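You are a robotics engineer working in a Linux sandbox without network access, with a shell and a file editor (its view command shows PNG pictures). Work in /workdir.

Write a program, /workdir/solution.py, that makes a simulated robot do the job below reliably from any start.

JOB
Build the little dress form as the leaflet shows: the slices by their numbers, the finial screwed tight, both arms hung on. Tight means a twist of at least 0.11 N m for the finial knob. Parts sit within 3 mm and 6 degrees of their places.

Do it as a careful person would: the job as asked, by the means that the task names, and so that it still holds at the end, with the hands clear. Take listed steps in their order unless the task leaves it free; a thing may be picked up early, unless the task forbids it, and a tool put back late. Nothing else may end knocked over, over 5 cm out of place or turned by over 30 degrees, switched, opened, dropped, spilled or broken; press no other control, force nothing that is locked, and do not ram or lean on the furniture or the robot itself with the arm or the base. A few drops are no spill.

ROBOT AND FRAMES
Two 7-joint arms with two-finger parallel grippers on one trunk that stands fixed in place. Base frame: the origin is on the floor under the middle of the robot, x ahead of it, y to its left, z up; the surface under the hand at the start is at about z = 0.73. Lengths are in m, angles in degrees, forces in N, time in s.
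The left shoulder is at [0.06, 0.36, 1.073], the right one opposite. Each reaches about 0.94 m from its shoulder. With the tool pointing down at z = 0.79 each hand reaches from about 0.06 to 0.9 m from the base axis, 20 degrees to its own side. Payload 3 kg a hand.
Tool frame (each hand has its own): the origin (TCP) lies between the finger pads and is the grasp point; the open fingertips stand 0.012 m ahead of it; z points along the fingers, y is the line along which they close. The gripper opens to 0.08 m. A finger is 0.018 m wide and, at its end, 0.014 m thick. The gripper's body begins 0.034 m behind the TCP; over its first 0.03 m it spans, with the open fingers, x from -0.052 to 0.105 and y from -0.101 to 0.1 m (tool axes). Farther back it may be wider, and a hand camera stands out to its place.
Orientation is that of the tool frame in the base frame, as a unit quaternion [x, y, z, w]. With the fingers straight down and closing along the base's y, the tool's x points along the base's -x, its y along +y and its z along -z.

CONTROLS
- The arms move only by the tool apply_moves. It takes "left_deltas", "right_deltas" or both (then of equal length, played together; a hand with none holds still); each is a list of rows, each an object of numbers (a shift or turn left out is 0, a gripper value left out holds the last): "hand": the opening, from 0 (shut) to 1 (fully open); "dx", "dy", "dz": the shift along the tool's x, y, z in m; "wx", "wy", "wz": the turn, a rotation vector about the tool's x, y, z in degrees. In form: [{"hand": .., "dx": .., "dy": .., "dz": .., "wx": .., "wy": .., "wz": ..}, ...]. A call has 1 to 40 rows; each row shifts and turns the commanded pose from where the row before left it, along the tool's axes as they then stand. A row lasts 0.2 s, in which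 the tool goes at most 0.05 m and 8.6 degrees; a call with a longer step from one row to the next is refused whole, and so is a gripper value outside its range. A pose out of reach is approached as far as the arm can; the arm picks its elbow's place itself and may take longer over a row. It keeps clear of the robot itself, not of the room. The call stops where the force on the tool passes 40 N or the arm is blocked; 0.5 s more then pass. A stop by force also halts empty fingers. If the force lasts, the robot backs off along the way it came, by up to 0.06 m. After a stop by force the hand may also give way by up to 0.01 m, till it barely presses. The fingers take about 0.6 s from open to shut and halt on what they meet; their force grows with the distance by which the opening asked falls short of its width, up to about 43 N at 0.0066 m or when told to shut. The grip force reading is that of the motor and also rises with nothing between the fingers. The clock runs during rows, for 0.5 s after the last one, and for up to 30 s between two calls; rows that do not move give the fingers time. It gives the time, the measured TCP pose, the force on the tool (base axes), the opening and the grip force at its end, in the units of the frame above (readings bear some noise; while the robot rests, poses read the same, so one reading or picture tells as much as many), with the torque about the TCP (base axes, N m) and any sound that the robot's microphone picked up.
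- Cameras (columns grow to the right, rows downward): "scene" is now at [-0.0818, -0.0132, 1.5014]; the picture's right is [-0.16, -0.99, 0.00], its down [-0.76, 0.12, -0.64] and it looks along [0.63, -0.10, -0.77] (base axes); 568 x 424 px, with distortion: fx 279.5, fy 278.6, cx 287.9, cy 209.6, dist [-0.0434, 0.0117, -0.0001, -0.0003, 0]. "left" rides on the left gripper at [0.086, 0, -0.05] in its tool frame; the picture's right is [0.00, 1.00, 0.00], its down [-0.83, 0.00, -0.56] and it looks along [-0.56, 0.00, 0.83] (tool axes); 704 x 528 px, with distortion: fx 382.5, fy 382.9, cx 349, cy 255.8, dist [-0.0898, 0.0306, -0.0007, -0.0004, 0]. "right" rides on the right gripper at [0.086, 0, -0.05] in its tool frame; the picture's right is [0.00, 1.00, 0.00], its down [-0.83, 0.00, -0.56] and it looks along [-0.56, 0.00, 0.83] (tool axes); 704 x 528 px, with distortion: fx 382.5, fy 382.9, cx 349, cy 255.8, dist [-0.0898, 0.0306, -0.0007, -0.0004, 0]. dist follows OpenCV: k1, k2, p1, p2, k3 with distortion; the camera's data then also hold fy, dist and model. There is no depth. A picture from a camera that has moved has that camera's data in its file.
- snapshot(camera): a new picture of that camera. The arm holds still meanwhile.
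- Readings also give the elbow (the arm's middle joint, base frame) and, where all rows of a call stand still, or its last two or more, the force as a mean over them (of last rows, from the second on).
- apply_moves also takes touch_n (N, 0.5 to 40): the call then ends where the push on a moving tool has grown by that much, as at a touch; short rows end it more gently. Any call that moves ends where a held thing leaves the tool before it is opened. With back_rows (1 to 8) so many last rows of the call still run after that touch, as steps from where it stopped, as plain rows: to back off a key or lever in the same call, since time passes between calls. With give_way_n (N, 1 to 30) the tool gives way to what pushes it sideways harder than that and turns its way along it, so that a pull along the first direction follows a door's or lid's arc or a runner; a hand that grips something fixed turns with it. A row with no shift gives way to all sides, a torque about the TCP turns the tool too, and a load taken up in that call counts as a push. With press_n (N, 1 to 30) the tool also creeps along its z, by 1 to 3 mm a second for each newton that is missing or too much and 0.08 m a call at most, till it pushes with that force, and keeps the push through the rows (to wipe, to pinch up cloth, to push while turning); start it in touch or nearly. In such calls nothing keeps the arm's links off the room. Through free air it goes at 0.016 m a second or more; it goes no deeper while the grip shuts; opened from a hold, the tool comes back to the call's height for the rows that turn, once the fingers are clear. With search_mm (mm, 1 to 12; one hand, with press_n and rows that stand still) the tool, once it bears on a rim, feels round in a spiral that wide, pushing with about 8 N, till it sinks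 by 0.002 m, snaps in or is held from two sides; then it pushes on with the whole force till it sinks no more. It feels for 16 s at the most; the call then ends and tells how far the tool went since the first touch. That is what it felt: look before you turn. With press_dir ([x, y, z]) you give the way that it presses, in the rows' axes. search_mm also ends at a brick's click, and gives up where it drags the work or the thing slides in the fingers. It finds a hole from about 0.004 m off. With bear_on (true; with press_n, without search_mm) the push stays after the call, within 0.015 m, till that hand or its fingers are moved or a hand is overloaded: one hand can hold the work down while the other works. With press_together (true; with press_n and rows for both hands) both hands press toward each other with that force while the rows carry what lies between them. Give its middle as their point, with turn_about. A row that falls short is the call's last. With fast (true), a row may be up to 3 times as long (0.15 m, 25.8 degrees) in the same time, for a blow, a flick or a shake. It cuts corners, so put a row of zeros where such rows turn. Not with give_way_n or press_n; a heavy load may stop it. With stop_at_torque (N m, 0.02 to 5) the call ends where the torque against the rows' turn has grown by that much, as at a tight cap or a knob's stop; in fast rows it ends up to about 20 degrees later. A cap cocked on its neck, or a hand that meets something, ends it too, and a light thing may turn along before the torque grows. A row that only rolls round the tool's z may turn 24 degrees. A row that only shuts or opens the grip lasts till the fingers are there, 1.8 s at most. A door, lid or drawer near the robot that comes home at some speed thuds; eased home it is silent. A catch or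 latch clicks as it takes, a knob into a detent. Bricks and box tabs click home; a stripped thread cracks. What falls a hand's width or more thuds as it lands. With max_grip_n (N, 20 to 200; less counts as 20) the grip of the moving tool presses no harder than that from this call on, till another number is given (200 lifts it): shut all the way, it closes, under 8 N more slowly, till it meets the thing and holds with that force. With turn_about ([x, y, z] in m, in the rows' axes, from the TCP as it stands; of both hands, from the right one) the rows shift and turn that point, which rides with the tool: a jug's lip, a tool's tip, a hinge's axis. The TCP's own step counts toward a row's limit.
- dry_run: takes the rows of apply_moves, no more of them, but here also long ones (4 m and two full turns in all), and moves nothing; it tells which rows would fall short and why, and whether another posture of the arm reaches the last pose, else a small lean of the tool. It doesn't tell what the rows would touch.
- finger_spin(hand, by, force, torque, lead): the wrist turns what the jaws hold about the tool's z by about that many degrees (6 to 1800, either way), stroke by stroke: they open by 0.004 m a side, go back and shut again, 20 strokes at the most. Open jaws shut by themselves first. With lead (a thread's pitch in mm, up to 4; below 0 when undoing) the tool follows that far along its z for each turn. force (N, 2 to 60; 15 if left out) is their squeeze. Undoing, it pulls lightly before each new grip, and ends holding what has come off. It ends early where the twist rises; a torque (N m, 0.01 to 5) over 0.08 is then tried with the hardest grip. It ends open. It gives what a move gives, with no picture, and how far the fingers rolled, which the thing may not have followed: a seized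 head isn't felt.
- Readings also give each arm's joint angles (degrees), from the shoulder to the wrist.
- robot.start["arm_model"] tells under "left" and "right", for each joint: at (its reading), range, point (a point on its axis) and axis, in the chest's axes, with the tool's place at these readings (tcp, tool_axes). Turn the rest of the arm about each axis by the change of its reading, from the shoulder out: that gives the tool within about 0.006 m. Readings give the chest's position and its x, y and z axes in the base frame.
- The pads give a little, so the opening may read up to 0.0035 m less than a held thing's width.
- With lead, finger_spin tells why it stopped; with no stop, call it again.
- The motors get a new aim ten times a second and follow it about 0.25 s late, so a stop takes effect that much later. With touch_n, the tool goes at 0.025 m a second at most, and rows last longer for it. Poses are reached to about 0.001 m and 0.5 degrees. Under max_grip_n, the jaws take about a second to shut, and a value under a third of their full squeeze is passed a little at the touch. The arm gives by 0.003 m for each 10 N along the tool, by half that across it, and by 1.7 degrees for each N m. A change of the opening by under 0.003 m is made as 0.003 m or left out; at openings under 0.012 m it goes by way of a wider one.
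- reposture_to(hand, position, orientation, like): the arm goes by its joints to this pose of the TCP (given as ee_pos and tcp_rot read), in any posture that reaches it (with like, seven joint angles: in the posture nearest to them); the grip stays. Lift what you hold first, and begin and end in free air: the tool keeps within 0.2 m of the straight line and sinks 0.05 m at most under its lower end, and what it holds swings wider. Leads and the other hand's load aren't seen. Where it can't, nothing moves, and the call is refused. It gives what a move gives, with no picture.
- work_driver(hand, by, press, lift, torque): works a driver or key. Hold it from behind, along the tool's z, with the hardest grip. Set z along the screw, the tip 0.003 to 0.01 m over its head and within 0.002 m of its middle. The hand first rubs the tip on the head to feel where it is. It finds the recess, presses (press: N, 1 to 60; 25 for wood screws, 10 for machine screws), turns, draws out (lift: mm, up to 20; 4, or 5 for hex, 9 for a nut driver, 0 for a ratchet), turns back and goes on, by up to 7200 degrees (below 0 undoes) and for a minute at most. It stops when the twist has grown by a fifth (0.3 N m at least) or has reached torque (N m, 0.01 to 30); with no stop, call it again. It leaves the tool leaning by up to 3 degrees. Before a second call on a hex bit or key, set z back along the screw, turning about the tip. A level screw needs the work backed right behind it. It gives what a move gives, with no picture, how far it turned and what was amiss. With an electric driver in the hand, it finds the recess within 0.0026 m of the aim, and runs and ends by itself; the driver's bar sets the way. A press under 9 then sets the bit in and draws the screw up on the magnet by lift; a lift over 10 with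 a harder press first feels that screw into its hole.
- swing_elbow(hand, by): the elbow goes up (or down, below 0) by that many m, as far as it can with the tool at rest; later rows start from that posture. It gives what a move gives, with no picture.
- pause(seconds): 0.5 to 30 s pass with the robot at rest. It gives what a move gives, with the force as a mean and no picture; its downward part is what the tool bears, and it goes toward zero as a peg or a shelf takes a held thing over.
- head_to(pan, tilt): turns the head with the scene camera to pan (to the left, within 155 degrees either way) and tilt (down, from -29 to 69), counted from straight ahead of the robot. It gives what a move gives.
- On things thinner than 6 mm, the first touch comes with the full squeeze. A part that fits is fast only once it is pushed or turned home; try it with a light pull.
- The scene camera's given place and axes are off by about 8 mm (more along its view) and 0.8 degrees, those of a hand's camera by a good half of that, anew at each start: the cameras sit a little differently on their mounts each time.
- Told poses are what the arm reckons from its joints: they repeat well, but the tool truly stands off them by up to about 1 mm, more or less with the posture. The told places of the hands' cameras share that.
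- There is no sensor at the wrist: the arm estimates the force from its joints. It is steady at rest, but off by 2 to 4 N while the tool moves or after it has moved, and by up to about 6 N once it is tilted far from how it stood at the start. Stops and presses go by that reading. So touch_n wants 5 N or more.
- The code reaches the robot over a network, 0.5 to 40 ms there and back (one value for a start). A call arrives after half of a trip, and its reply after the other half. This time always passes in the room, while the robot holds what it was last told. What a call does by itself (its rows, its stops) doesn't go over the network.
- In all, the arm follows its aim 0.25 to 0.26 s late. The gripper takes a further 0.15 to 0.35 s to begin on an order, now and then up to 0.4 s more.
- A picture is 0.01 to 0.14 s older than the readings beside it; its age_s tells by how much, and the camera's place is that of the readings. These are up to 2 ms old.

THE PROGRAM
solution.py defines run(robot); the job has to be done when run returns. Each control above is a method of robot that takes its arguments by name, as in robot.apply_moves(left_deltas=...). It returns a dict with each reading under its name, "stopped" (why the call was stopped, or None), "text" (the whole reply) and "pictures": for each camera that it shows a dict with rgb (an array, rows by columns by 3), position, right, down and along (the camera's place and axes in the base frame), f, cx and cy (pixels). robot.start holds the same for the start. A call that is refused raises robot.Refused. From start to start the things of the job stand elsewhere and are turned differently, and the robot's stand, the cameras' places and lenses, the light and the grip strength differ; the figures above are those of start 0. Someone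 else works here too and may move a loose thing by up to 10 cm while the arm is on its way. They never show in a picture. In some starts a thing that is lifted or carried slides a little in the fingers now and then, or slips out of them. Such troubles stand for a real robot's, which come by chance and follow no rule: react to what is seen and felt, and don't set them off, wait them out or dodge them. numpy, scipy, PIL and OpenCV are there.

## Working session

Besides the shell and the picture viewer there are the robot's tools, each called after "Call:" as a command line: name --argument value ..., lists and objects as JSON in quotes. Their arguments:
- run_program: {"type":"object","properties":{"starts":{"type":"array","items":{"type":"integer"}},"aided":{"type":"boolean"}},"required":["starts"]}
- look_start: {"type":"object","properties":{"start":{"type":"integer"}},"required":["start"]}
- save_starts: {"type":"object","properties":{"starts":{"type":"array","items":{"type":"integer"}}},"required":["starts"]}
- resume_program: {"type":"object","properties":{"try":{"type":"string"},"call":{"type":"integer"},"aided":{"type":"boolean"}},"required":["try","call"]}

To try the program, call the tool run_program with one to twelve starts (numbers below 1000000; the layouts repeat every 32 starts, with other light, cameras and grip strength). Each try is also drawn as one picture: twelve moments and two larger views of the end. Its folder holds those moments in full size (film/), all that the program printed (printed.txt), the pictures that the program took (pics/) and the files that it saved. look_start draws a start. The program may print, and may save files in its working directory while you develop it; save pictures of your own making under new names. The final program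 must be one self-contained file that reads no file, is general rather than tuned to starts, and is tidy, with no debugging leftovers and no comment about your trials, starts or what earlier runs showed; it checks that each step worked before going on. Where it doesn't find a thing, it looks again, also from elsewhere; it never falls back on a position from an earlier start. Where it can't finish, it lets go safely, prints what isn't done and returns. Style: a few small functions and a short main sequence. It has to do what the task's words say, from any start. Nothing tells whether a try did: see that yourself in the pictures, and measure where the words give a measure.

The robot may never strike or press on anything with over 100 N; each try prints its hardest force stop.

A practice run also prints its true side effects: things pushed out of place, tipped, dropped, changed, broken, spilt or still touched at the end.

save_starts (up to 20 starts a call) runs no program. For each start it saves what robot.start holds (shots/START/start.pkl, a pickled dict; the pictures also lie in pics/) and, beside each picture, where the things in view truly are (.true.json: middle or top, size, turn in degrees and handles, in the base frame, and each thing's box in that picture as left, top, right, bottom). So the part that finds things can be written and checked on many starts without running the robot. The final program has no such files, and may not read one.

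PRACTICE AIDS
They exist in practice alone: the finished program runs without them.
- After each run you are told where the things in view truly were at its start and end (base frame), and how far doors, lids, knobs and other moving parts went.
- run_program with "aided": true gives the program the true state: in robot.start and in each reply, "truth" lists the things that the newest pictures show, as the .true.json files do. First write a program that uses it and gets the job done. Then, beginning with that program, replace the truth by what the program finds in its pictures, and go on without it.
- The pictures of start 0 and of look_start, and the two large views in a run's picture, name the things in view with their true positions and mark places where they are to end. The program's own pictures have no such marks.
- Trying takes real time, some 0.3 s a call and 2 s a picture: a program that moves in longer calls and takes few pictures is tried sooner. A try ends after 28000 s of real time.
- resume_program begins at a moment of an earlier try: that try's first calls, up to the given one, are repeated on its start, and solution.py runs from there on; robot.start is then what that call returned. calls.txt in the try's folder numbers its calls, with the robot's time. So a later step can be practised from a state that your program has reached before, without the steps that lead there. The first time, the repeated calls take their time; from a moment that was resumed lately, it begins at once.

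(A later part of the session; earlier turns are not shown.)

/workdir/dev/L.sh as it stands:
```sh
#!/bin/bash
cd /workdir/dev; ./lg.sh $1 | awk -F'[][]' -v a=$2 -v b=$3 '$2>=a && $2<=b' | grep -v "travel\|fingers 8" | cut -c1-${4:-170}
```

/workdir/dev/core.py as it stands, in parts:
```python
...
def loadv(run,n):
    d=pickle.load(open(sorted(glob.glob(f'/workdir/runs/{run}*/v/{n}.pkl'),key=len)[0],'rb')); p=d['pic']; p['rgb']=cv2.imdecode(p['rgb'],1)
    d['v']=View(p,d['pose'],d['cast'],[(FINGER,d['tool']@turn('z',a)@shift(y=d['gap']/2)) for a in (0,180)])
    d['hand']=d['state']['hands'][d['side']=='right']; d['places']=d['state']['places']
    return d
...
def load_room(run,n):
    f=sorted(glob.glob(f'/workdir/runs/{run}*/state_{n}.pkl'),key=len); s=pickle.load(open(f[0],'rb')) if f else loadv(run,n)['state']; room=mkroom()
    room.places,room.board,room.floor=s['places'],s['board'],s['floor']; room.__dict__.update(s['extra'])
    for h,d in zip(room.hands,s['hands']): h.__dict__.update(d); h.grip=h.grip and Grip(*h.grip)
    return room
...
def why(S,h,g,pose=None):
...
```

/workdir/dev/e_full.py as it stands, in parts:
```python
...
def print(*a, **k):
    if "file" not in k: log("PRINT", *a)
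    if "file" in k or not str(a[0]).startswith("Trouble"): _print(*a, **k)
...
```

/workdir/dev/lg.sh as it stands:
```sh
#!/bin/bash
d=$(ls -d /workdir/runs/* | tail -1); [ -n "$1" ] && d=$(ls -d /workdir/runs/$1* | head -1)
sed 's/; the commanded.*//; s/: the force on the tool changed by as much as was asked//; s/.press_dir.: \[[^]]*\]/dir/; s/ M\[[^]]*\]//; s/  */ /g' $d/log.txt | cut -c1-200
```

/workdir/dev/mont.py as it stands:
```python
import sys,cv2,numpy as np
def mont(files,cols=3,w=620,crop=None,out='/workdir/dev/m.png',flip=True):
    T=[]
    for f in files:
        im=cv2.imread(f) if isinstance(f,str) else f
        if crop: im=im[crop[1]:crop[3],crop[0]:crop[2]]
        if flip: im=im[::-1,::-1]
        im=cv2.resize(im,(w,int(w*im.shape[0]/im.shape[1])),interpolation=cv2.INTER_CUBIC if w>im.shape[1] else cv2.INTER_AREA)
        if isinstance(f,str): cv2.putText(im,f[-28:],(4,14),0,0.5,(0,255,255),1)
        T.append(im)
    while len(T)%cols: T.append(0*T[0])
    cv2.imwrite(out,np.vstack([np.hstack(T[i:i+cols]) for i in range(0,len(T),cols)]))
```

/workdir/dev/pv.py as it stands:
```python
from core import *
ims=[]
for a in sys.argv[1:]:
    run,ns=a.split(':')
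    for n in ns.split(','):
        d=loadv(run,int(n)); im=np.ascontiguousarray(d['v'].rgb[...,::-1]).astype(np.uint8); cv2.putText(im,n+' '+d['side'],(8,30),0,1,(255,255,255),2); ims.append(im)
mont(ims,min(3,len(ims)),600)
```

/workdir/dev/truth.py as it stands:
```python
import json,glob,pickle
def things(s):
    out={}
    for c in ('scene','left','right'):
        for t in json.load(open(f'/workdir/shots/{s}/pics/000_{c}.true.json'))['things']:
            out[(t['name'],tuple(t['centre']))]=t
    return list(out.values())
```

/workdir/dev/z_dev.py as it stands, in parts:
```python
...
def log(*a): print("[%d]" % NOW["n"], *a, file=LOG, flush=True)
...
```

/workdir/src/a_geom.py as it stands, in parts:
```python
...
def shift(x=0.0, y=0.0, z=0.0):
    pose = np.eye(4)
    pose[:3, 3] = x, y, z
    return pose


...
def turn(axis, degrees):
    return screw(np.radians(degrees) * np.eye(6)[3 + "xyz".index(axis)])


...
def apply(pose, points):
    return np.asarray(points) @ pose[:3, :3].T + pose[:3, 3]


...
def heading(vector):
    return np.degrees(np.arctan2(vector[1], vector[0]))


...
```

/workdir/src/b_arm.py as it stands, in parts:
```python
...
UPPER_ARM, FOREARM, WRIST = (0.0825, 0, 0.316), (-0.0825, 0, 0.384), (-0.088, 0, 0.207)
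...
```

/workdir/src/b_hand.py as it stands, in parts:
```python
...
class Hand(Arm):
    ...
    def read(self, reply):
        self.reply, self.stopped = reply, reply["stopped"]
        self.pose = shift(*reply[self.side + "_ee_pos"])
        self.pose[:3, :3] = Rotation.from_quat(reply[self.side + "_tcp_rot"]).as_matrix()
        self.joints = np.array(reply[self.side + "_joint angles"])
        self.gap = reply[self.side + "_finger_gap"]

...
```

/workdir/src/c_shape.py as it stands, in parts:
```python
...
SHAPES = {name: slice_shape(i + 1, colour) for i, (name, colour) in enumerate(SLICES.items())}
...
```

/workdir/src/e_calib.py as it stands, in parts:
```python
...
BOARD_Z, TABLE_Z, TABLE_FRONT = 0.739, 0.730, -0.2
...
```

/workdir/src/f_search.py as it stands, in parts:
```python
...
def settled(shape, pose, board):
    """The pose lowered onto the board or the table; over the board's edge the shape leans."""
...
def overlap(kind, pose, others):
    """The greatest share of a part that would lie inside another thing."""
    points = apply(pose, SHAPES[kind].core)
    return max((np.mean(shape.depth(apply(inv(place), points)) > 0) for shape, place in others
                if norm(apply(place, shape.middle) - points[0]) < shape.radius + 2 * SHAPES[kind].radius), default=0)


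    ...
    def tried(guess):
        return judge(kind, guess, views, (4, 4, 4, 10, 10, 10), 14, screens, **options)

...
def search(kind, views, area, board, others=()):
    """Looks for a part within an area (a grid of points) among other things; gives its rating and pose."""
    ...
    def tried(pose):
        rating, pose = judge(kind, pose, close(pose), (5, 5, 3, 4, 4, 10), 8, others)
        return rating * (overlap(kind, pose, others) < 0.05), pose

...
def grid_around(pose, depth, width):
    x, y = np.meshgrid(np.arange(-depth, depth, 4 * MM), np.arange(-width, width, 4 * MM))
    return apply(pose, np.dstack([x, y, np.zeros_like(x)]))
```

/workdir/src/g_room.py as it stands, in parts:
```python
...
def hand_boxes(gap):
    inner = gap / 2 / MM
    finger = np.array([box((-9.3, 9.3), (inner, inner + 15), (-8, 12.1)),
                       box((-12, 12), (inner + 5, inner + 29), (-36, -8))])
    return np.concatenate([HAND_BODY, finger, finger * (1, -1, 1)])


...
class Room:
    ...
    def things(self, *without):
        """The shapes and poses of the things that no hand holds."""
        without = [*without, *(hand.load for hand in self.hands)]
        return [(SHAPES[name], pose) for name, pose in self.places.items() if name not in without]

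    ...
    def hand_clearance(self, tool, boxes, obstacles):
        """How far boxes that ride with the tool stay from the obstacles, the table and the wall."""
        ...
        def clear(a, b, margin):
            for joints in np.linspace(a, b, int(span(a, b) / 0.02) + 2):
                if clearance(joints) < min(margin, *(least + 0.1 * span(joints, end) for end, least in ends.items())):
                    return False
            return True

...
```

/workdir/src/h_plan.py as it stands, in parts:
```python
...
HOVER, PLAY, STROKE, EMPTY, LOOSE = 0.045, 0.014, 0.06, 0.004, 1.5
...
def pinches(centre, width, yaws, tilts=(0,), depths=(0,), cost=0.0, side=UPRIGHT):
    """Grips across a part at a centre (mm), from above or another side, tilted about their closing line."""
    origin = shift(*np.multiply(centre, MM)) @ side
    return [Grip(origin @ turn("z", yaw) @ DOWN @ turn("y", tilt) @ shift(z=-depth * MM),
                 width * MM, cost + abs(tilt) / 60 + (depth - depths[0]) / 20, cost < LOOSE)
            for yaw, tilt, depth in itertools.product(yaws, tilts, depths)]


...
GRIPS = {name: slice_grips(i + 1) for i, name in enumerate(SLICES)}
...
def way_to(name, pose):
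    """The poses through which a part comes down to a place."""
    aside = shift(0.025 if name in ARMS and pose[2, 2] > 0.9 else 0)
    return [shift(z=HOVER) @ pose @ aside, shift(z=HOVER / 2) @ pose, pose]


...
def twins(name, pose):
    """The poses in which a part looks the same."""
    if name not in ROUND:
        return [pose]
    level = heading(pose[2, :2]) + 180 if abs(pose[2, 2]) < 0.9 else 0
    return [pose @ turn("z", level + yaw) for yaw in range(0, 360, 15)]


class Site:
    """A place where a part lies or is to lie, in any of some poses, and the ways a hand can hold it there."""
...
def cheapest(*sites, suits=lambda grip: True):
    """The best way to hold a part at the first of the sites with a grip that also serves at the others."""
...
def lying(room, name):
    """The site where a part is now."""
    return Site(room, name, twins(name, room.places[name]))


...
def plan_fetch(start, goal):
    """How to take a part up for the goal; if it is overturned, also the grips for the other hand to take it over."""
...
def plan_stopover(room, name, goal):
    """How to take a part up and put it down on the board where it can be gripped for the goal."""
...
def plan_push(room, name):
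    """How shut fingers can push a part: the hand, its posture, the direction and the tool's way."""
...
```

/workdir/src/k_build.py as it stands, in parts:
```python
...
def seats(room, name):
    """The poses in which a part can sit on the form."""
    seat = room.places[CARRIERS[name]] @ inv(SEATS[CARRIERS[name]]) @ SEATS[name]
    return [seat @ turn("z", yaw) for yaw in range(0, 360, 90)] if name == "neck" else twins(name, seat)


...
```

```bash
cd /workdir/dev; grep -n -i "force\|stopped" ../runs/052_start114/log.txt | grep -v "apply_moves stopped in row" | cut -c1-250 | head; grep -n "PRINT" ../runs/052_start114/log.txt | cut -c1-150
```

```text
546:[433]    reposture_to heard: thud | stopped (right hand): the held thing left the tool; the commanded pose is now the measured one
547:[433] ASSUME FAIL from [  7.7  19.3   6.2 106.9  36.2  74.6 -66.3] want [ -19.7   15.4   16.8  131.    70.6   72.1 -125.6] got [ -19.2   15.5   16.4  130.8   70.4   72.2 -125.3] stopped stopped (right hand): the held thing left the tool; the comm
628:[529]    apply_moves the left tool went since the first touch: [0.0, -0.0003, -0.0134] | stopped in row 4 (left hand): it sank and bears again, or is held from two sides; the commanded pose is now the measured one
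724:[585]    finger_spin fingers rolled: 319.0 | strokes: 5 | stopped: the twist at the wrist rose to the torque asked for
776:[622]    reposture_to heard: thud | stopped (right hand): the held thing left the tool; the commanded pose is now the measured one
777:[622] ASSUME FAIL from [ 44.8  28.9 -38.6  95.5   3.8  53.6 101.2] want [ 30.9  20.9 -17.  103.6  13.4  51.7   9.8] got [ 42.4  26.  -34.2  99.8   4.2  48.5  87. ] stopped stopped (right hand): the held thing left the tool; the commanded pose is 
1012:[768]    reposture_to heard: thud | stopped (right hand): the held thing left the tool; the commanded pose is now the measured one
1013:[768] ASSUME FAIL from [  -0.3   36.8  -16.    64.9   23.1   83.5 -107.2] want [ 39.2  42.1 -45.4  65.8  36.1  87.2  -0.4] got [ 28.9  37.7 -35.3  69.9  26.1  80.2 -33.9] stopped stopped (right hand): the held thing left the tool; the commanded 
548:[433] PRINT Trouble: the right arm did not get to its posture
778:[622] PRINT Trouble: the right arm did not get to its posture
1014:[768] PRINT Trouble: the right arm did not get to its posture
1190:[884] PRINT The dress form is built.
```

```bash
cd /workdir/dev; ls ../runs/052_start114; cat ../runs/052_start114/printed.txt | tail -5; grep -n -i "stop" ../runs/052_start114/calls.txt | cut -c1-220 | head -40; grep -n "stopped in row\|stopped (" ../runs/052_start114/log.txt | cut -c1-200
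```

```text
calls.txt
film
film.png
log.txt
pics
printed.txt
solution.py
state_100.pkl
state_135.pkl
state_171.pkl
state_207.pkl
state_245.pkl
state_283.pkl
state_319.pkl
state_353.pkl
state_390.pkl
state_47.pkl
state_498.pkl
state_536.pkl
state_570.pkl
state_588.pkl
state_745.pkl
state_77.pkl
state_865.pkl
state_879.pkl
state_884.pkl
v
The dress form is built.
235:[145]    apply_moves stopped in row 6 (left hand): the force on the tool changed by as much as was asked; the commanded pose now lies on the row's line, as far along as the tool got
256:[161]    apply_moves stopped in row 11 (left hand): the force on the tool changed by as much as was asked; the commanded pose now lies on the row's line, as far along as the tool got
318:[218]    apply_moves stopped in row 1 (left hand): the force on the tool passed its limit at 40 N (the readings are from after the stop); the commanded pose is now the measured one
339:[235]    apply_moves stopped in row 1 (left hand): the force on the tool passed its limit at 40 N (the readings are from after the stop); the commanded pose is now the measured one
419:[309]    apply_moves stopped in row 10 (left hand): the force on the tool changed by as much as was asked; the commanded pose now lies on the row's line, as far along as the tool got
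540:[428]    apply_moves stopped in row 12 (right hand): the force on the tool changed by as much as was asked; the commanded pose now lies on the row's line, as far along as the tool got
546:[433]    reposture_to heard: thud | stopped (right hand): the held thing left the tool; the commanded pose is now the measured one
547:[433] ASSUME FAIL from [  7.7  19.3   6.2 106.9  36.2  74.6 -66.3] want [ -19.7   15.4   16.8  131.    70.6   72.1 -125.6] got [ -19.2   15.5   16.4  130.8   70.4   72.2 -125.3] stopped stopped (r
587:[490]    apply_moves stopped in row 10 (right hand): the force on the tool changed by as much as was asked; the commanded pose now lies on the row's line, as far along as the tool got
626:[528]    apply_moves stopped in row 7 (left hand): the force on the tool changed by as much as was asked; the commanded pose now lies on the row's line, as far along as the tool got
628:[529]    apply_moves the left tool went since the first touch: [0.0, -0.0003, -0.0134] | stopped in row 4 (left hand): it sank and bears again, or is held from two sides; the commanded pose is now
776:[622]    reposture_to heard: thud | stopped (right hand): the held thing left the tool; the commanded pose is now the measured one
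777:[622] ASSUME FAIL from [ 44.8  28.9 -38.6  95.5   3.8  53.6 101.2] want [ 30.9  20.9 -17.  103.6  13.4  51.7   9.8] got [ 42.4  26.  -34.2  99.8   4.2  48.5  87. ] stopped stopped (right hand): th
967:[735]    apply_moves stopped in row 14 (left hand): the force on the tool changed by as much as was asked; the commanded pose now lies on the row's line, as far along as the tool got
1012:[768]    reposture_to heard: thud | stopped (right hand): the held thing left the tool; the commanded pose is now the measured one
1013:[768] ASSUME FAIL from [  -0.3   36.8  -16.    64.9   23.1   83.5 -107.2] want [ 39.2  42.1 -45.4  65.8  36.1  87.2  -0.4] got [ 28.9  37.7 -35.3  69.9  26.1  80.2 -33.9] stopped stopped (right h
1152:[857]    apply_moves stopped in row 13 (left hand): the force on the tool changed by as much as was asked; the commanded pose now lies on the row's line, as far along as the tool got
```

```bash
cd /workdir/dev; grep "PRINT\|HUNT\|search" ../runs/052_start120/log.txt | awk -F'[][]' '$2>=560' | cut -c1-150; python3 pv.py 052_start120:544,569,573; python3 - <<'E'
from core import *
r=load_room('052_start120',859)
for n,p in r.places.items(): print(n,(inv(r.board)@p)[:3,3].round(3),p[:3,3].round(3),round(heading(p[:3,0])))
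print(r.board)
E
```

```text
[562] PRINT Trouble: the right arm did not get to its posture
[565] HUNT finial
[573]   search finial 0.68 T [-0.4 -0.4  0.1] yaw 93.2 tilt 76.8/77
[574] HUNT finial
[575]   search finial 0.00 
[582]   search finial 0.05 T [-223.4  -37.5  272.6] yaw 130.4 tilt 90.4/77
[623]   search finial 0.57 T [ 0.2  0.6 -0.8] yaw 90.7 tilt 76.4/77
[623] PRINT PUSH finial
[623] PRINT Trouble: no grip is found for the finial
[633] HUNT finial
[634]   search finial 0.00 
[641]   search finial 0.06 T [-218.8  -40.1  274.3] yaw 107.4 tilt 86.9/77
[682]   search finial 0.57 T [ 0.1  0.5 -1.2] yaw 90.8 tilt 79.4/77
[682] PRINT PUSH finial
[682] PRINT Trouble: no grip is found for the finial
[692] HUNT finial
[693]   search finial 0.00 
[700]   search finial 0.06 T [-218.3  -40.   273.6] yaw 103.1 tilt 86.4/77
[741]   search finial 0.54 T [ 0.   0.8 -0.9] yaw 92.0 tilt 75.4/77
[741] PRINT PUSH finial
[741] PRINT Trouble: no grip is found for the finial
[751] HUNT finial
[752]   search finial 0.00 
[759]   search finial 0.04 T [-214.5  -37.1  267.7] yaw -65.4 tilt 87.2/77
[800]   search finial 0.55 T [-0.   0.7 -0.7] yaw 92.1 tilt 75.6/77
[800] PRINT PUSH finial
[800] PRINT Trouble: no grip is found for the finial
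[810] HUNT finial
[811]   search finial 0.00 
[818]   search finial 0.03 T [-173.7   17.3  278.7] yaw 24.6 tilt 5.2/77
[859]   search finial 0.58 T [-0.1  0.8 -0.6] yaw 91.1 tilt 74.9/77
[859] PRINT PUSH finial
[859] PRINT Trouble: no grip is found for the finial
[864] PRINT Not done: mounting the finial, tightening the finial, mounting the first arm, mounting the second arm, straightening the form
leaflet [ 0.32 -0.11 -0.01] [ 0.94 -0.22  0.73] -6
rack [ 0.1  -0.35  0.  ] [ 0.72 -0.47  0.74] 90
disc [-0.01  0.07  0.26] [ 0.61 -0.04  1.  ] -35
first arm [ 0.1  -0.32  0.1 ] [ 0.72 -0.43  0.83] 90
second arm [ 0.1  -0.39  0.1 ] [ 0.72 -0.5   0.83] -90
stand [-0.01  0.07  0.  ] [ 0.61 -0.04  0.74] 161
hem [-0.01  0.07  0.07] [ 0.61 -0.04  0.81] 160
hip [-0.01  0.07  0.1 ] [ 0.61 -0.04  0.83] 160
belly [-0.01  0.07  0.12] [ 0.61 -0.04  0.85] 160
waist [-0.01  0.07  0.14] [ 0.61 -0.04  0.87] 160
midriff [-0.01  0.07  0.15] [ 0.61 -0.04  0.89] 160
rib [-0.01  0.07  0.17] [ 0.61 -0.04  0.91] 162
bust [-0.01  0.07  0.2 ] [ 0.61 -0.04  0.94] 160
shoulder [-0.01  0.07  0.21] [ 0.61 -0.04  0.95] 160
neck [-0.01  0.07  0.23] [ 0.61 -0.04  0.97] 70
[[ 1.   -0.    0.    0.62]
 [ 0.    1.    0.   -0.11]
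 [ 0.    0.    1.    0.74]
 [ 0.    0.    0.    1.  ]]
```

View /workdir/dev/m.png

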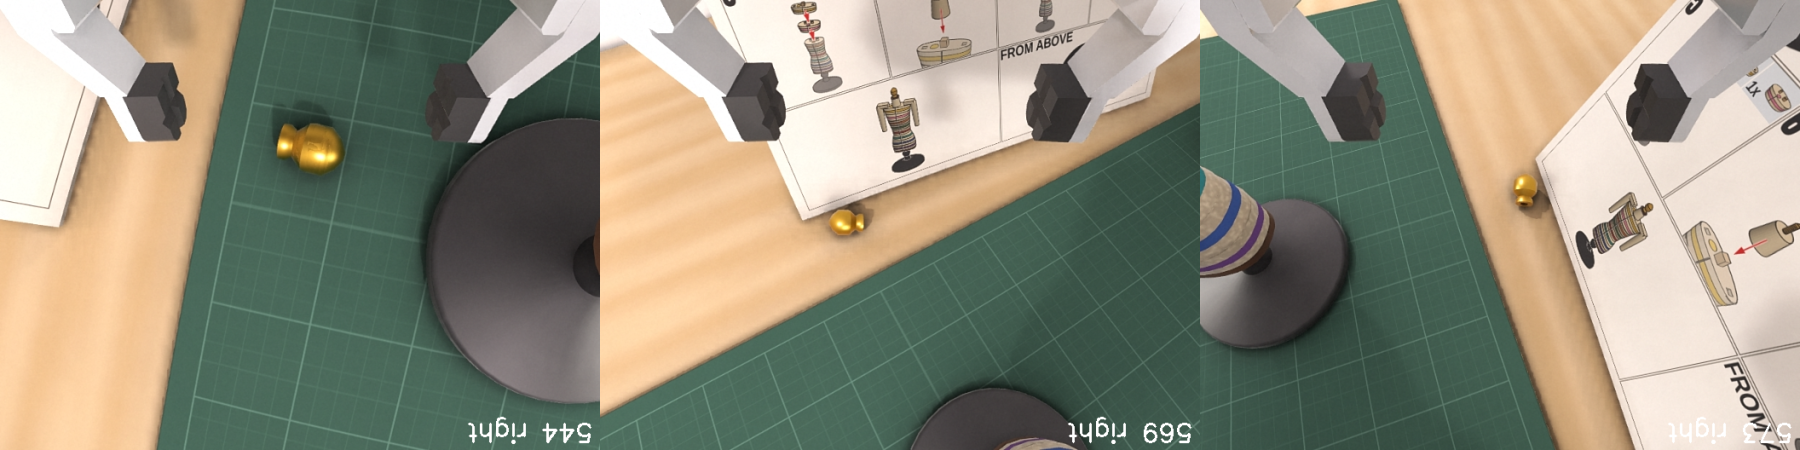

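```bash
cd /workdir/dev; ./L.sh 052_start114 207 245 200| grep -v "judge .* 0.[0-2]"; python3 pv.py 052_start114:215,221,231,233
```

```text
[207] refit belly 0.66 s 1.000 [-0.12 -0.01 0.29 -0.67 -0.31 -0.37] T [ 0.2 -1.3 0.1] yaw 0.2 tilt 0.7/0
[207] SEATED belly True
[207] MARK done real 791
[207] STEP ['mounting the waist'] t 306
[207] TAKE waist left w38 tilt -0 cost 0.01
[215] fingers 52 {} F[-0.1 -0.1 1.9] gap 51.9/0
[216] move l {} err [ 0.52 -0. 0.17 -0.28 0.02 0.03] F[0.6 0.3 2.2] gap 51.9/0
[217] move l {'touch_n': 8} err [-0.18 -0.1 -0.13 -0.25 0.13 0.03] F[0.6 0.6 1.9] gap 51.9/0
[218] apply_moves stopped in row 1 (left hand): the force on the tool passed its limit at 40 N (the readings are from after the stop)
[219] fingers 0 {'max_grip_n': 30} F[0.5 0.1 1.4] gap 33.6/26
[220] move l {} err [ 0.32 -0.2 0.27 -0.25 0.13 0.03] F[-0.3 0.7 1.1] gap 33.6/27
[222] refit waist 0.69 s 0.918 [ 0.15 0.11 0.38 -0.05 0.57 -0.48] T [-0. 1.1 -1. ] yaw -0.9 tilt 0.7/0
[222] hold [-0.46 0.44 -0.03 -0.09 0.42 0.36]
[226] refit waist 0.62 s 0.915 [-0.23 0.15 0.17 -0.03 0.17 -0.17] T [-0.7 0.6 -1.1] yaw -0.5 tilt 0.1/1
[226] hold [-0.4 0.46 -0.09 -0.1 0.51 0.48]
[227] move l {} err [-0.09 -0.26 -0.13 0.1 -0.04 0.14] F[0.8 0.4 1.4] gap 33.5/26
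[229] refit waist 0.59 s 0.915 [-0.14 0.15 0.1 0.09 0.12 0.09] T [-0. 0.6 -1. ] yaw -0.3 tilt 0.2/1
[229] hold [-0.36 0.47 -0.12 -0.15 0.58 0.43]
[230] move l {} err [-0.01 0.09 -0.02 0.04 0.01 -0.16] F[0.6 0.8 1.7] gap 33.5/27
[232] refit waist 0.65 s 0.916 [ 0.02 0.12 0.02 -0.01 -0.08 0. ] T [-0.1 1. -1.4] yaw 0.1 tilt 0.1/1
[232] hold [-0.35 0.48 -0.14 -0.13 0.51 0.43]
[233] move l {} err [-0.02 0.2 0.2 0.02 -0.07 -0.16] F[0.2 0.8 1.6] gap 33.5/26
[234] move l {'touch_n': 6} err [-0.02 -0.2 1.6 0.14 -0.07 -0.16] F[-1.1 0.7 4.3] gap 33.5/26
[235] apply_moves stopped in row 1 (left hand): the force on the tool passed its limit at 40 N (the readings are from after the stop)
[236] fingers 40 {} F[-0.4 0. 1.6] gap 39.1/0
[237] move l {'touch_n': 7} err [-0.12 -0.1 1.9 0.14 -0.07 -0.16] F[0.5 0.6 4. ] gap 39.2/0
[238] move l {} err [-0.32 -0.2 0.5 0.02 -0.07 -0.16] F[ 1. -0.2 1.6] gap 39.1/0
[238] HEIGHT [-0.3 -0.2 0.5]
[239] fingers 52 {} F[ 0.9 -0.4 1.5] gap 51.1/0
[240] move l {} err [ 0.18 -0.8 0.4 0.02 -0.07 -0.16] F[ 0.3 -1.1 0.8] gap 51.1/0
[245] refit waist 0.61 s 1.000 [ 0.06 0.26 -0.38 0.1 0.27 0.61] T [-0. 1.1 -1.4] yaw -0.0 tilt 0.3/0
[245] SEATED waist True
[245] MARK done real 880
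[245] STEP ['mounting the midriff'] t 354
[245] TAKE midriff right w38 tilt 1 cost 0.02Traceback (most recent call last):
  File "/workdir/dev/pv.py", line 6, in <module>
    d=loadv(run,int(n)); im=np.ascontiguousarray(d['v'].rgb[...,::-1]).astype(np.uint8); cv2.putText(im,n+' '+d['side'],(8,30),0,1,(255,255,255),2); ims.append(im)
  File "/workdir/dev/core.py", line 39, in loadv
    d=pickle.load(open(sorted(glob.glob(f'/workdir/runs/{run}*/v/{n}.pkl'),key=len)[0],'rb')); p=d['pic']; p['rgb']=cv2.imdecode(p['rgb'],1)
                       ~~~~~~~~~~~~~~~~~~~~~~~~~~~~~~~~~~~~~~~~~~~~~~~~~~~~~~~~~~~~^^^
IndexError: list index out of range
```

View /workdir/dev/m.png

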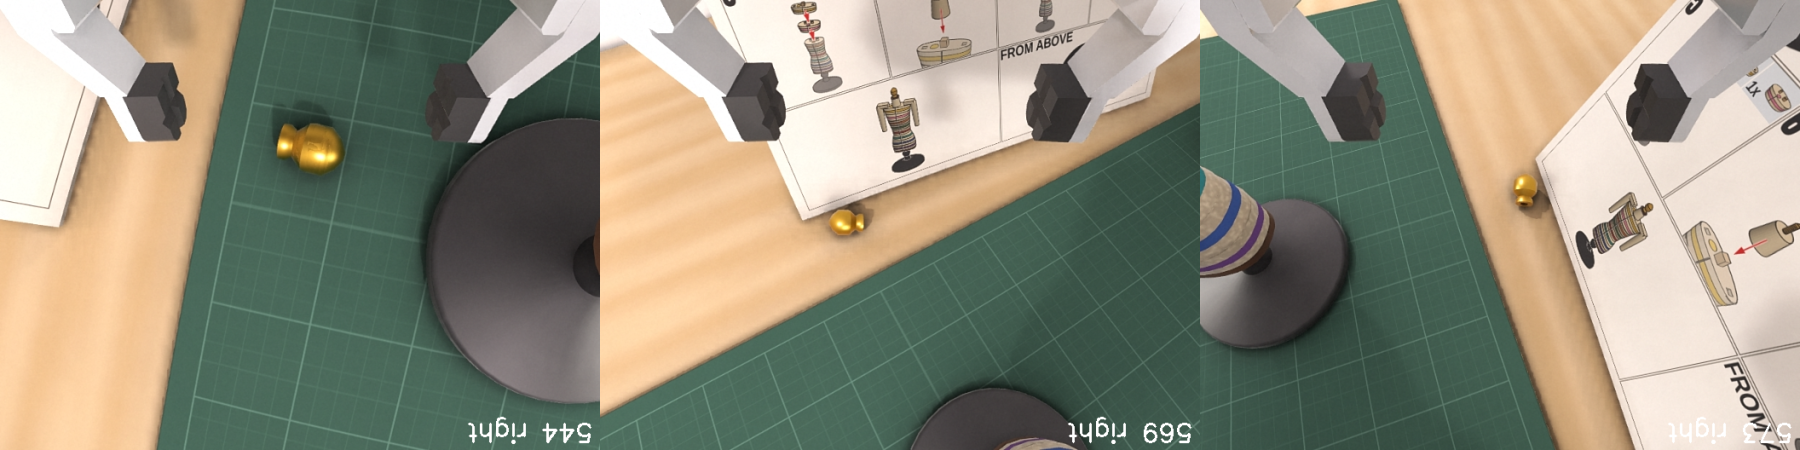

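```bash
cd /workdir/dev; cat t15.py | head -50; cat > t90.py <<'E'
from core import *
run=sys.argv[1]
room=load_room(run,int(sys.argv[2]))
d=loadv(run,int(sys.argv[3]))
v=d['v']
r,p=search('finial',[v],grid_around(room.board@shift(0.08),0.28,0.6),room.board,room.things('finial'))
print(r,p[:3,3],p[:3,2])
room.places['finial']=p
pickle.dump(p,open('p120.pkl','wb'))
S=lying(room,'finial')
import collections
for h in room.hands:
    out=[]
    for g in GRIPS['finial']:
        for pose in S.poses:
            tool=pose@g.pose
            wrist = norm(tool[:3, 3] - WRIST[2] * tool[:3, 2] - h.shoulder)
            if tool[2, 2] > 0.1 or abs(tool[2, 1]) > 0.45 or wrist > 0.8: continue
            tools=[st@g.pose for st in way_to('finial',pose)]
            c=min(room.hand_clearance(t,hand_boxes(g.width+PLAY),S.obstacles) for t in tools)
            out.append((c,g,pose))
    out.sort(key=lambda o:-o[0])
    print(h.side,len(out))
    for c,g,pose in out[:12]: print(round(c*1e3,1),round(g.width*1e3),g.cost,why(S,h,g,pose))
E
python3 t90.py 052_start120 859 573
```

```text
from core import *
from truth import things
def room_of(s,rng):
    T=things(s); R=mkroom(); b=tr(T,'board')[0]
    B=shift(*b['centre'][:2],BOARD_Z)@turn('z',wrap(b['yaw'],90)); R.board=B; R.floor=BOARD_Z
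    lf=tr(T,'leaflet'); R.places['leaflet']=shift(*lf[0]['centre'][:2],TABLE_Z)@turn('z',wrap(lf[0]['yaw'],90)) if lf else B@shift(.31,0,-.009)
    R.places['rack']=B@shift(.1,-.355)@turn('z',90)
    for i,a in enumerate(ARMS): R.places[a]=R.places['rack']@turn('z',180*i)@shift(.037,0,.095)
    for n in ['stand']+list(SLICES)+['neck','disc','finial']:
        t=tr(T,n)
        if not t: continue
        t=t[0]; rest=turn('y',t['tilt']) if t['tilt']>60 else np.eye(4)
        R.places[n]=settled(SHAPES[n],shift(*t['centre'])@turn('z',rng.uniform(0,360) if t['tilt']>60 else t['yaw'])@rest@shift(*-SHAPES[n].middle),B)
    R.places['disc']=B@shift(-.115,0,.0085)
    return R
def desc(r): 
    z=(r.pose@r.grip.pose); return '%s w%.0f t%.0f'%(r.hand.side[0],r.grip.width*1e3,np.degrees(np.arcsin(z[2,0])))
def carry(R,r,g,n):
    h=r.hand; R.route(h,r.joints); h.joints=r.joints; h.load=n; h.hold=inv(r.grip.pose); h.gap=r.grip.width
    try: R.route(h,g.joints); h.load=None; h.gap=.08; R.places[n]=g.pose; h.joints=g.joints; R.route(h,h.rest)
    finally: h.joints=h.rest; h.load=None; h.gap=.08
if __name__=='__main__':
  for s in [int(a) for a in sys.argv[1:]] or range(32):
    R=room_of(s,np.random.default_rng(s)); o=[]; t0=time.time(); S=R.places['stand']
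    if not serves(R,S):
        try: r=plan_stand(R); g=r[1].pose; o.append('STAND %s %s'%(diff(g,S)[[0,1,5]].round(),desc(r[0]))); carry(R,*r,'stand'); S=g
        except Trouble as e: o.append(str(e))
    for n in list(SEATS)[1:]:
        if n not in R.places: o.append(n+' unseen'); continue
        F=built_up_to(R,n,S)
        try:
            if not cheapest(lying(F,n)):
                r=plan_stopover(R,n,Site(F,n,seats(F,n))); o.append('PRE %s %s'%(n,desc(r[0]))); carry(R,*r,n)
        except Trouble as e: o.append('PRE %s FAIL %s'%(n,e))
    for n in list(SEATS)[1:]:
        if n in R.places:
          try:
            d=''; G=Site(R,n,seats(R,n)); r=cheapest(lying(R,n),G,suits=exact)
            if not r:
                r=plan_stopover(R,n,G); d=desc(r[0])+' => '; carry(R,*r,n); r=cheapest(lying(R,n),G,suits=exact)
            carry(R,*r,n); d+=desc(r[0])
            if '=>' in d: o.append('%s %s'%(n[:4],d))
          except (Trouble,TypeError) as e: o.append('%s FAIL %s %s'%(n,e,R.places[n][:3,3]))
        R.places[n]=S@SEATS[n]
        if n=='finial' and not cheapest(lying(R,n),suits=lambda g:g.cost==0): o.append('NO SPIN')
        if n in('finial',ARMS[1]) and not cheapest(lying(R,'neck')): o.append('NO NECK')
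    print(s,'%.0fs'%(time.time()-t0),' | '.join(o),flush=True)
0.6891567449394217 [ 0.84 -0.05  0.74] [0.38 0.9  0.23]
left 456
0.3 27 5.083333333333333 z[ 0.63 -0.17 -0.76] floor 0.3 {'leaflet': array([26.5, 16. ,  6.1]), 'finial': array([30.6, 10.6,  4.7])} IK True arm -68
0.1 27 5.416666666666667 z[ 0.54 -0.2  -0.81] floor 0.2 {'leaflet': array([22.3, 11.6,  1.6]), 'finial': array([31.6, 11.9,  4.6])} IK True arm -66
-2.0 27 5.083333333333333 z[ 0.63  0.12 -0.77] floor -2.0 {'leaflet': array([23.9, 13.6,  3. ]), 'finial': array([29.5, 10.1,  4.5])} IK False arm False
-3.2 27 4.75 z[ 0.71 -0.12 -0.69] floor -3.2 {'finial': array([29.3,  9.2,  4.6])} IK True arm -56
-3.5 27 4.833333333333333 z[ 0.63 -0.17 -0.76] floor -3.5 {'leaflet': array([22. , 11.2,  1.2]), 'finial': array([27.3,  7.3,  4.7])} IK True arm -67
-3.9 27 5.166666666666667 z[ 0.54 -0.2  -0.81] floor -3.9 {'leaflet': array([18. ,  7.6, -1.8]), 'finial': array([28. ,  7.9,  4.6])} IK False arm False
-4.6 27 4.75 z[ 0.54 -0.01 -0.84] floor -0.3 {'leaflet': array([18.5,  8.2, -1.3]), 'finial': array([32.6, 12.8,  4.2])} IK False arm False
-4.8 27 5.083333333333333 z[ 0.63  0.04 -0.78] floor -4.8 {'finial': array([27.5,  7.3,  4.7])} IK False arm False
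-4.9 27 4.75 z[ 0.71 -0.12 -0.69] floor -4.9 {'finial': array([32.9, 14. ,  4.2])} IK True arm -56
-4.9 27 4.75 z[ 0.54 -0.01 -0.84] floor -4.9 {'leaflet': array([20.9, 10.5,  1.3]), 'finial': array([33.6, 16.7,  4.9])} IK False arm False
-5.1 29 3.15 z[ 0.54 -0.01 -0.84] floor -5.1 {'leaflet': array([20.5, 10. ,  0.7]), 'finial': array([28.8, 10.2,  6.9])} IK False arm False
-5.4 27 4.75 z[ 0.54 -0.01 -0.84] floor -2.2 {'leaflet': array([19.2,  8.5, -1.9]), 'finial': array([29.4,  9.3,  4.6])} IK False arm False
right 652
0.3 27 5.083333333333333 z[ 0.63 -0.17 -0.76] floor 0.3 {'leaflet': array([26.5, 16. ,  6.1]), 'finial': array([30.6, 10.6,  4.7])} IK True arm -70
0.1 27 5.416666666666667 z[ 0.54 -0.2  -0.81] floor 0.2 {'leaflet': array([22.3, 11.6,  1.6]), 'finial': array([31.6, 11.9,  4.6])} IK True arm -67
0.0 27 5.083333333333333 z[ 0.61  0.21 -0.77] floor 0.0 {'leaflet': array([19.4,  9.7,  0.4]), 'finial': array([31.6, 13. ,  5.4])} IK True arm -70
-0.2 27 4.75 z[ 0.33  0.1  -0.94] floor -0.2 {'leaflet': array([22. , 11.4,  2.5]), 'finial': array([33.6, 15.8,  7.3])} IK True arm -61
-1.5 27 5.416666666666667 z[ 0.34 -0.09 -0.93] floor -1.5 {'leaflet': array([24.7, 13.9,  3.4]), 'finial': array([31.8, 13.9,  6.6])} IK False arm False
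-2.0 27 5.083333333333333 z[ 0.63  0.12 -0.77] floor -2.0 {'leaflet': array([23.9, 13.6,  3. ]), 'finial': array([29.5, 10.1,  4.5])} IK True arm -69
-2.6 27 4.75 z[ 0.33  0.1  -0.94] floor -2.6 {'finial': array([34.4, 16.8,  6.7])} IK True arm -61
-3.1 29 3.15 z[ 0.33  0.1  -0.94] floor -3.1 {'leaflet': array([25.6, 14.9,  4.5]), 'finial': array([34.8, 20. ,  7.5])} IK True arm -59
-3.2 27 4.75 z[ 0.71 -0.12 -0.69] floor -3.2 {'finial': array([29.3,  9.2,  4.6])} IK True arm -68
-3.5 27 4.833333333333333 z[ 0.63 -0.17 -0.76] floor -3.5 {'leaflet': array([22. , 11.2,  1.2]), 'finial': array([27.3,  7.3,  4.7])} IK True arm -68
-3.8 27 4.833333333333333 z[ 0.61  0.21 -0.77] floor -3.8 {'leaflet': array([14.7,  5.4, -3.7]), 'finial': array([27.9, 11.1,  5.4])} IK True arm -70
-3.9 27 5.166666666666667 z[ 0.54 -0.2  -0.81] floor -3.9 {'leaflet': array([18. ,  7.6, -1.8]), 'finial': array([28. ,  7.9,  4.6])} IK True arm -67
```

```bash
cd /workdir/dev; cat > t91.py <<'E'
from core import *
def st(run,step):
    L=open(glob.glob(f'/workdir/runs/{run}/log.txt')[0]).read().split('\n')
    return int([l for l in L if 'STEP' in l and step in l][0].split(']')[0][1:])
def outcome(room,name):
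    s=''
    for _ in range(5):
        goal=Site(room,name,seats(room,name))
        if plan_fetch(lying(room,name),goal): return s+'D'
        if plan_stopover(room,name,goal): return s+'S'
        try: h,j,yaw,way=plan_push(room,name)
        except Trouble: return s+'X'
        room.tried[name,yaw//45]+=1
        room.places[name]=settled(SHAPES[name],shift(*(way[-1]-way[1])[:3,3]*0.92)@room.places[name],room.board); s+='p'
    return s+'X'
if __name__=='__main__':
  for run in sys.argv[1:]:
    room=load_room(run,st(run,'mounting the finial')); rng=np.random.default_rng(0)
    for h in room.hands: h.joints=h.rest
    S=room.places['stand']; print(run,'stand',S[:3,3],'board',room.board[:3,3],'leaflet',room.places['leaflet'][:3,3],flush=True)
    for dx in np.arange(.24,-.2,-.04):
        row=[]
        for dy in np.arange(.24,-.25,-.04):
            p=settled(SHAPES['finial'],shift(*(S[:3,3]+(dx,dy,0)))@turn('z',rng.uniform(0,360))@turn('y',rng.choice([90,77.5]))@shift(*-SHAPES['finial'].middle),room.board)
            b=apply(inv(room.board),p[:3,3]); l=apply(inv(room.places['leaflet']),p[:3,3])
            if np.hypot(dx,dy)<.078 or b[0]<TABLE_FRONT or (l[0]>-.108 and abs(l[1])<.22) or overlap('finial',p,room.things('finial'))>0: row.append('.'); continue
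            room.places['finial']=p; room.tried.clear(); row.append(outcome(room,'finial'))
        print('%5.2f'%dx,' '.join('%4s'%r for r in row),flush=True)
E
(timeout 560 python3 t91.py 052_start120 052_start113 > o1.txt 2>&1 &) ; timeout 560 python3 t91.py 052_start112 052_start115 > o2.txt 2>&1; cat o1.txt o2.txt
```

```text
052_start120 stand [ 0.61 -0.04  0.74] board [ 0.62 -0.11  0.74] leaflet [ 0.94 -0.22  0.73]
 0.24    D    S    S    S    S    .    X    X    .    .    .    .    .
 0.20    D    S    S    S    S    S    X   pX    S    S    S    D    S
 0.16    D    D    D    D    S    S    S    X    S    D    D    D    S
 0.12    D    D    D    D    D    D  ppD    S    D    D    D    D    D
 0.08    D    D    D    D    S  ppX    X    S    D    D    D    D    D
 0.04    D    D    D    D    D    .    .    .    S    S    D    D    D
-0.00    D    D    D    S    S    .    .    .    X    D    D    D    D
-0.04    D    D    D    S    S    .    .    .    S    D    D    D    D
-0.08    D    D    D    D    D    S    X    S    S    D    D    D    D
-0.12    D    D    D    D    D    D    D    D    D    D    D    D    D
-0.16    D    D    D    D    D    S    D    D    S    D    S    D    D
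052_start113 stand [ 0.64 -0.05  0.74] board [ 0.62 -0.01  0.74] leaflet [0.95 0.06 0.73]
 0.24    .    .    .    .    .    .    .    .    .    .    S    D    S
 0.20    S    S    .    .    X    X    .    .    S    .    S    D    D
 0.16    S   pD   pD    D    X    S    X    X    X    S    X    D    X
 0.12    D    D    D    D    D    X    X    X    S    D    S    S    X
 0.08    D    D    D    D    S  ppX    X    X    D    D    D    S    X
 0.04    D    D    D    D    D    .    .    .    S    S    D    D    X
-0.00    D    D    D    S    S    .    .    .    X    D    D    D    D
-0.04    D    D    D    S    S    .    .    .    S    S    D    D    D
-0.08    D    D    D    D    D    S    X    S    S    D    D    D    D
-0.12    D    D    D    D    D    D    D    D    D    D    D    D    D
052_start112 stand [ 0.54 -0.09  0.74] board [ 0.52 -0.11  0.74] leaflet [ 0.85 -0.03  0.73]
 0.24    .    .    .    .    .    .    .    .    .    .    .    D    D
 0.20    .    .    .    .    S    X    X   pX    S    S    S    D    S
 0.16   pD    S    S    S   pX   pX    X    X    S    D    S    D    S
 0.12    D    D    D    D    D    D    S    S    D    D    D    D    D
 0.08    D    D    D    D    S   pS    X    S    D    D    D    S    D
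 0.04    D    D    D    D    D    .    .    .    S    S    D    D    D
-0.00    D    D    D    S    S    .    .    .    X    D    D    D    D
-0.04    D    D    D    S    S    .    .    .    D    D    D    D    D
-0.08    D    D    D    D    D    S    S    S    S    D    D    D    D
-0.12    D    D    D    D    D    D    D    D    D    D    D    D    D
-0.16    D    D    D    D    D    D    D    D    D    D    D    D    D
052_start115 stand [ 0.68 -0.01  0.74] board [ 0.62 -0.01  0.74] leaflet [0.94 0.05 0.73]
 0.24    .    .    .    .    .    .    .    .    .    .    X    X    X
 0.20    .    .    .    .    .    .    .    .    .    .    X    X    S
 0.16    .    .    .    .    .    .    .    .    .    .    X    S    D
 0.12    S   pX    S    X    X    X    X    X    X   pX    D    S    D
 0.08    D    D    D    S    S    X    X    X   pX    S    D    S    D
 0.04    D    D    D    D    D    .    .    .    S    S    D    D    S
-0.00    D    D    D    S    X    .    .    .    X    D    D    D    D
-0.04    D    D    D    S    S    .    .    .    S    S    D    D    S
-0.08    D    D    D    D    D    S    S    S    S    S    D    D    D
-0.12    D    D    D    D    D    D    S    D    D    D    D    D    D
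```

```bash
cd /workdir/dev; cat > t92.py <<'E'
from core import *
import core
from t91 import st,outcome
p=settled(SHAPES['finial'],shift(.6,0,.74)@turn('y',77.5),shift(.6,0,BOARD_Z))
t=twins('finial',p)[0]
for a in (90,77.5,102.5): print(a,(t@turn('y',a))[:3,2])
if sys.argv[1]=='1':
    GRIPS['finial']+=pinches((0, 0, 14.5), 27, range(0, 360, 15), range(-40, 41, 20), (3, 8), LOOSE + 3, turn("y", 102.5))
for run in sys.argv[2:]:
    room=load_room(run,st(run,'mounting the finial')); rng=np.random.default_rng(0)
    for h in room.hands: h.joints=h.rest
    S=room.places['stand']; print(run)
    for n in room.mounted: room.places.pop(n)
    room.places['stand']=shift(y=.6)@S
    for dx in np.arange(.24,.1,-.02):
        row=[]
        for dy in np.arange(.24,-.25,-.04):
            p=settled(SHAPES['finial'],shift(*(S[:3,3]+(dx,dy,0)))@turn('z',rng.uniform(0,360))@turn('y',77.5)@shift(*-SHAPES['finial'].middle),room.board)
            l=apply(inv(room.places['leaflet']),apply(p,SHAPES['finial'].corners))
            if abs(l[:,1]).min()<.21 and l[:,0].max()>-.096:
                if l[:,0].max()>-.076: row.append('.'); continue
                p=shift(*room.places['leaflet'][:3,0]*(-.096-l[:,0].max()))@p; c='|'
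            else: c=''
            room.places['finial']=p; room.tried.clear()
            if cheapest(lying(room,'finial')): row.append(c+'G')
            else:
                try: plan_push(room,'finial'); row.append(c+'p')
                except Trouble: row.append(c+'X')
        print('%5.2f'%(S[0,3]+dx),' '.join('%3s'%r for r in row),flush=True)
E
(timeout 560 python3 t92.py 0 052_start120 052_start113 052_start112 052_start115 > o1.txt 2>&1 &) ; timeout 560 python3 t92.py 1 052_start120 052_start113 052_start112 052_start115 > o2.txt 2>&1; sleep 5; paste o1.txt o2.txt | column -t -s$'\t'
```

```text
bash: column: command not found
```

```bash
cd /workdir/dev; paste o1.txt o2.txt
```

```text
90 [ 0.22 -0.   -0.98]	90 [ 0.22 -0.   -0.98]
77.5 [ 0.42 -0.   -0.91]	77.5 [ 0.42 -0.   -0.91]
102.5 [ 0. -0. -1.]	102.5 [ 0. -0. -1.]
052_start120	052_start120
 0.85   G   G   G   G   G   p  |X  |X  |X  |X  |X   .   .	 0.85   G   G   G   G   G   G  |X  |X  |G  |X  |X   .   .
 0.83   G   G   G   G   G   G   G   G   G   X   X  |X  |G	 0.83   G   G   G   G   G   G   G   G   G   X   X  |G  |G
 0.81   G   G   G   G   G   G   G   G   G   G   G   G   G	 0.81   G   G   G   G   G   G   G   G   G   G   G   G   G
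 0.79   G   G   p   G   p   p   G   p   G   G   G   G   X	 0.79   G   G   p   G   p   p   G   p   G   G   G   G   X
 0.77   G   G   G   G   G   G   G   G   G   G   G   G   G	 0.77   G   G   G   G   G   G   G   G   G   G   G   G   G
 0.75   G   G   G   G   G   G   G   G   G   G   G   G   G	 0.75   G   G   G   G   G   G   G   G   G   G   G   G   G
 0.73   G   G   G   G   G   G   G   G   G   G   G   G   G	 0.73   G   G   G   G   G   G   G   G   G   G   G   G   G
052_start113	052_start113
 0.88   .   .   .   .   .   .   .   .   .   X   X   G   G	 0.88   .   .   .   .   .   .   .   .   .   X   G   G   G
 0.86  |X  |X  |X  |G   .  |X   .   .   .   X   G   G   G	 0.86  |X  |X  |X  |G   .  |X   .   .   .   X   G   G   G
 0.84   G   G   X  |X   X  |X   G   X  |G   G   G   G   G	 0.84   G   G   X  |X   X  |X   G   X  |G   G   G   G   G
 0.82   G   G   G   G   p   G   G   G   G   G   G   G   G	 0.82   G   G   G   G   G   G   G   G   G   G   G   G   G
 0.80   G   G   p   G   p   G   p   G   G   G   G   X   G	 0.80   G   G   p   G   p   G   p   G   G   G   G   X   G
 0.78   G   G   G   G   G   G   G   G   G   G   G   G   G	 0.78   G   G   G   G   G   G   G   G   G   G   G   G   G
 0.76   G   G   G   G   G   G   G   G   G   G   G   G   X	 0.76   G   G   G   G   G   G   G   G   G   G   G   G   X
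052_start112	052_start112
 0.78   .   .   .   .   .   .   .   .   .   .  |G   G   G	 0.78   .   .   .   .   .   .   .   .   .   .  |G   G   G
 0.76   .   .   .   .   .  |X  |X  |X  |X  |X   G   G   G	 0.76   .   .   .   .   .  |X  |X  |G  |X  |X   G   G   G
 0.74  |X  |X  |X  |X   X   X   G   G   G   G   G   G   G	 0.74  |G  |X  |X  |G   X   G   G   G   G   G   G   G   G
 0.72   G   G   G   G   G   G   G   G   G   G   G   G   G	 0.72   G   G   G   G   G   G   G   G   G   G   G   G   G
 0.70   G   G   G   G   G   G   G   G   G   G   G   G   G	 0.70   G   G   G   G   G   G   G   G   G   G   G   G   G
 0.68   G   G   G   G   G   G   G   G   G   G   G   G   G	 0.68   G   G   G   G   G   G   G   G   G   G   G   G   G
 0.66   G   G   G   G   G   G   G   G   G   G   G   G   G	 0.66   G   G   G   G   G   G   G   G   G   G   G   G   G
052_start115	052_start115
 0.92   .   .   .   .   .   .   .   .   .   .   .   X   X	 0.92   .   .   .   .   .   .   .   .   .   .   .   X   X
 0.90   .   .   .   .   .   .   .   .   .   .   .   X   X	 0.90   .   .   .   .   .   .   .   .   .   .   .   X   X
 0.88   .   .   .   .   .   .   .   .   .   .   .   X   G	 0.88   .   .   .   .   .   .   .   .   .   .   .   X   G
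 0.86   .   .   .   .   .   .   .   .   .   .   .   G   G	 0.86   .   .   .   .   .   .   .   .   .   .   .   G   G
 0.84  |G  |X  |X  |X  |X  |X  |G  |X  |X  |X  |G   G   G	 0.84  |G  |X  |X  |X  |G  |X  |G  |X  |X  |X  |G   G   G
 0.82   X   G   G   X   G   X   p   G   G   G   G   G   G	 0.82   X   G   G   G   G   G   p   G   G   G   G   G   G
 0.80   G   p   G   G   p   G   p   p   p   G   G   G   G	 0.80   G   G   G   G   p   G   p   p   p   G   G   G   G
```

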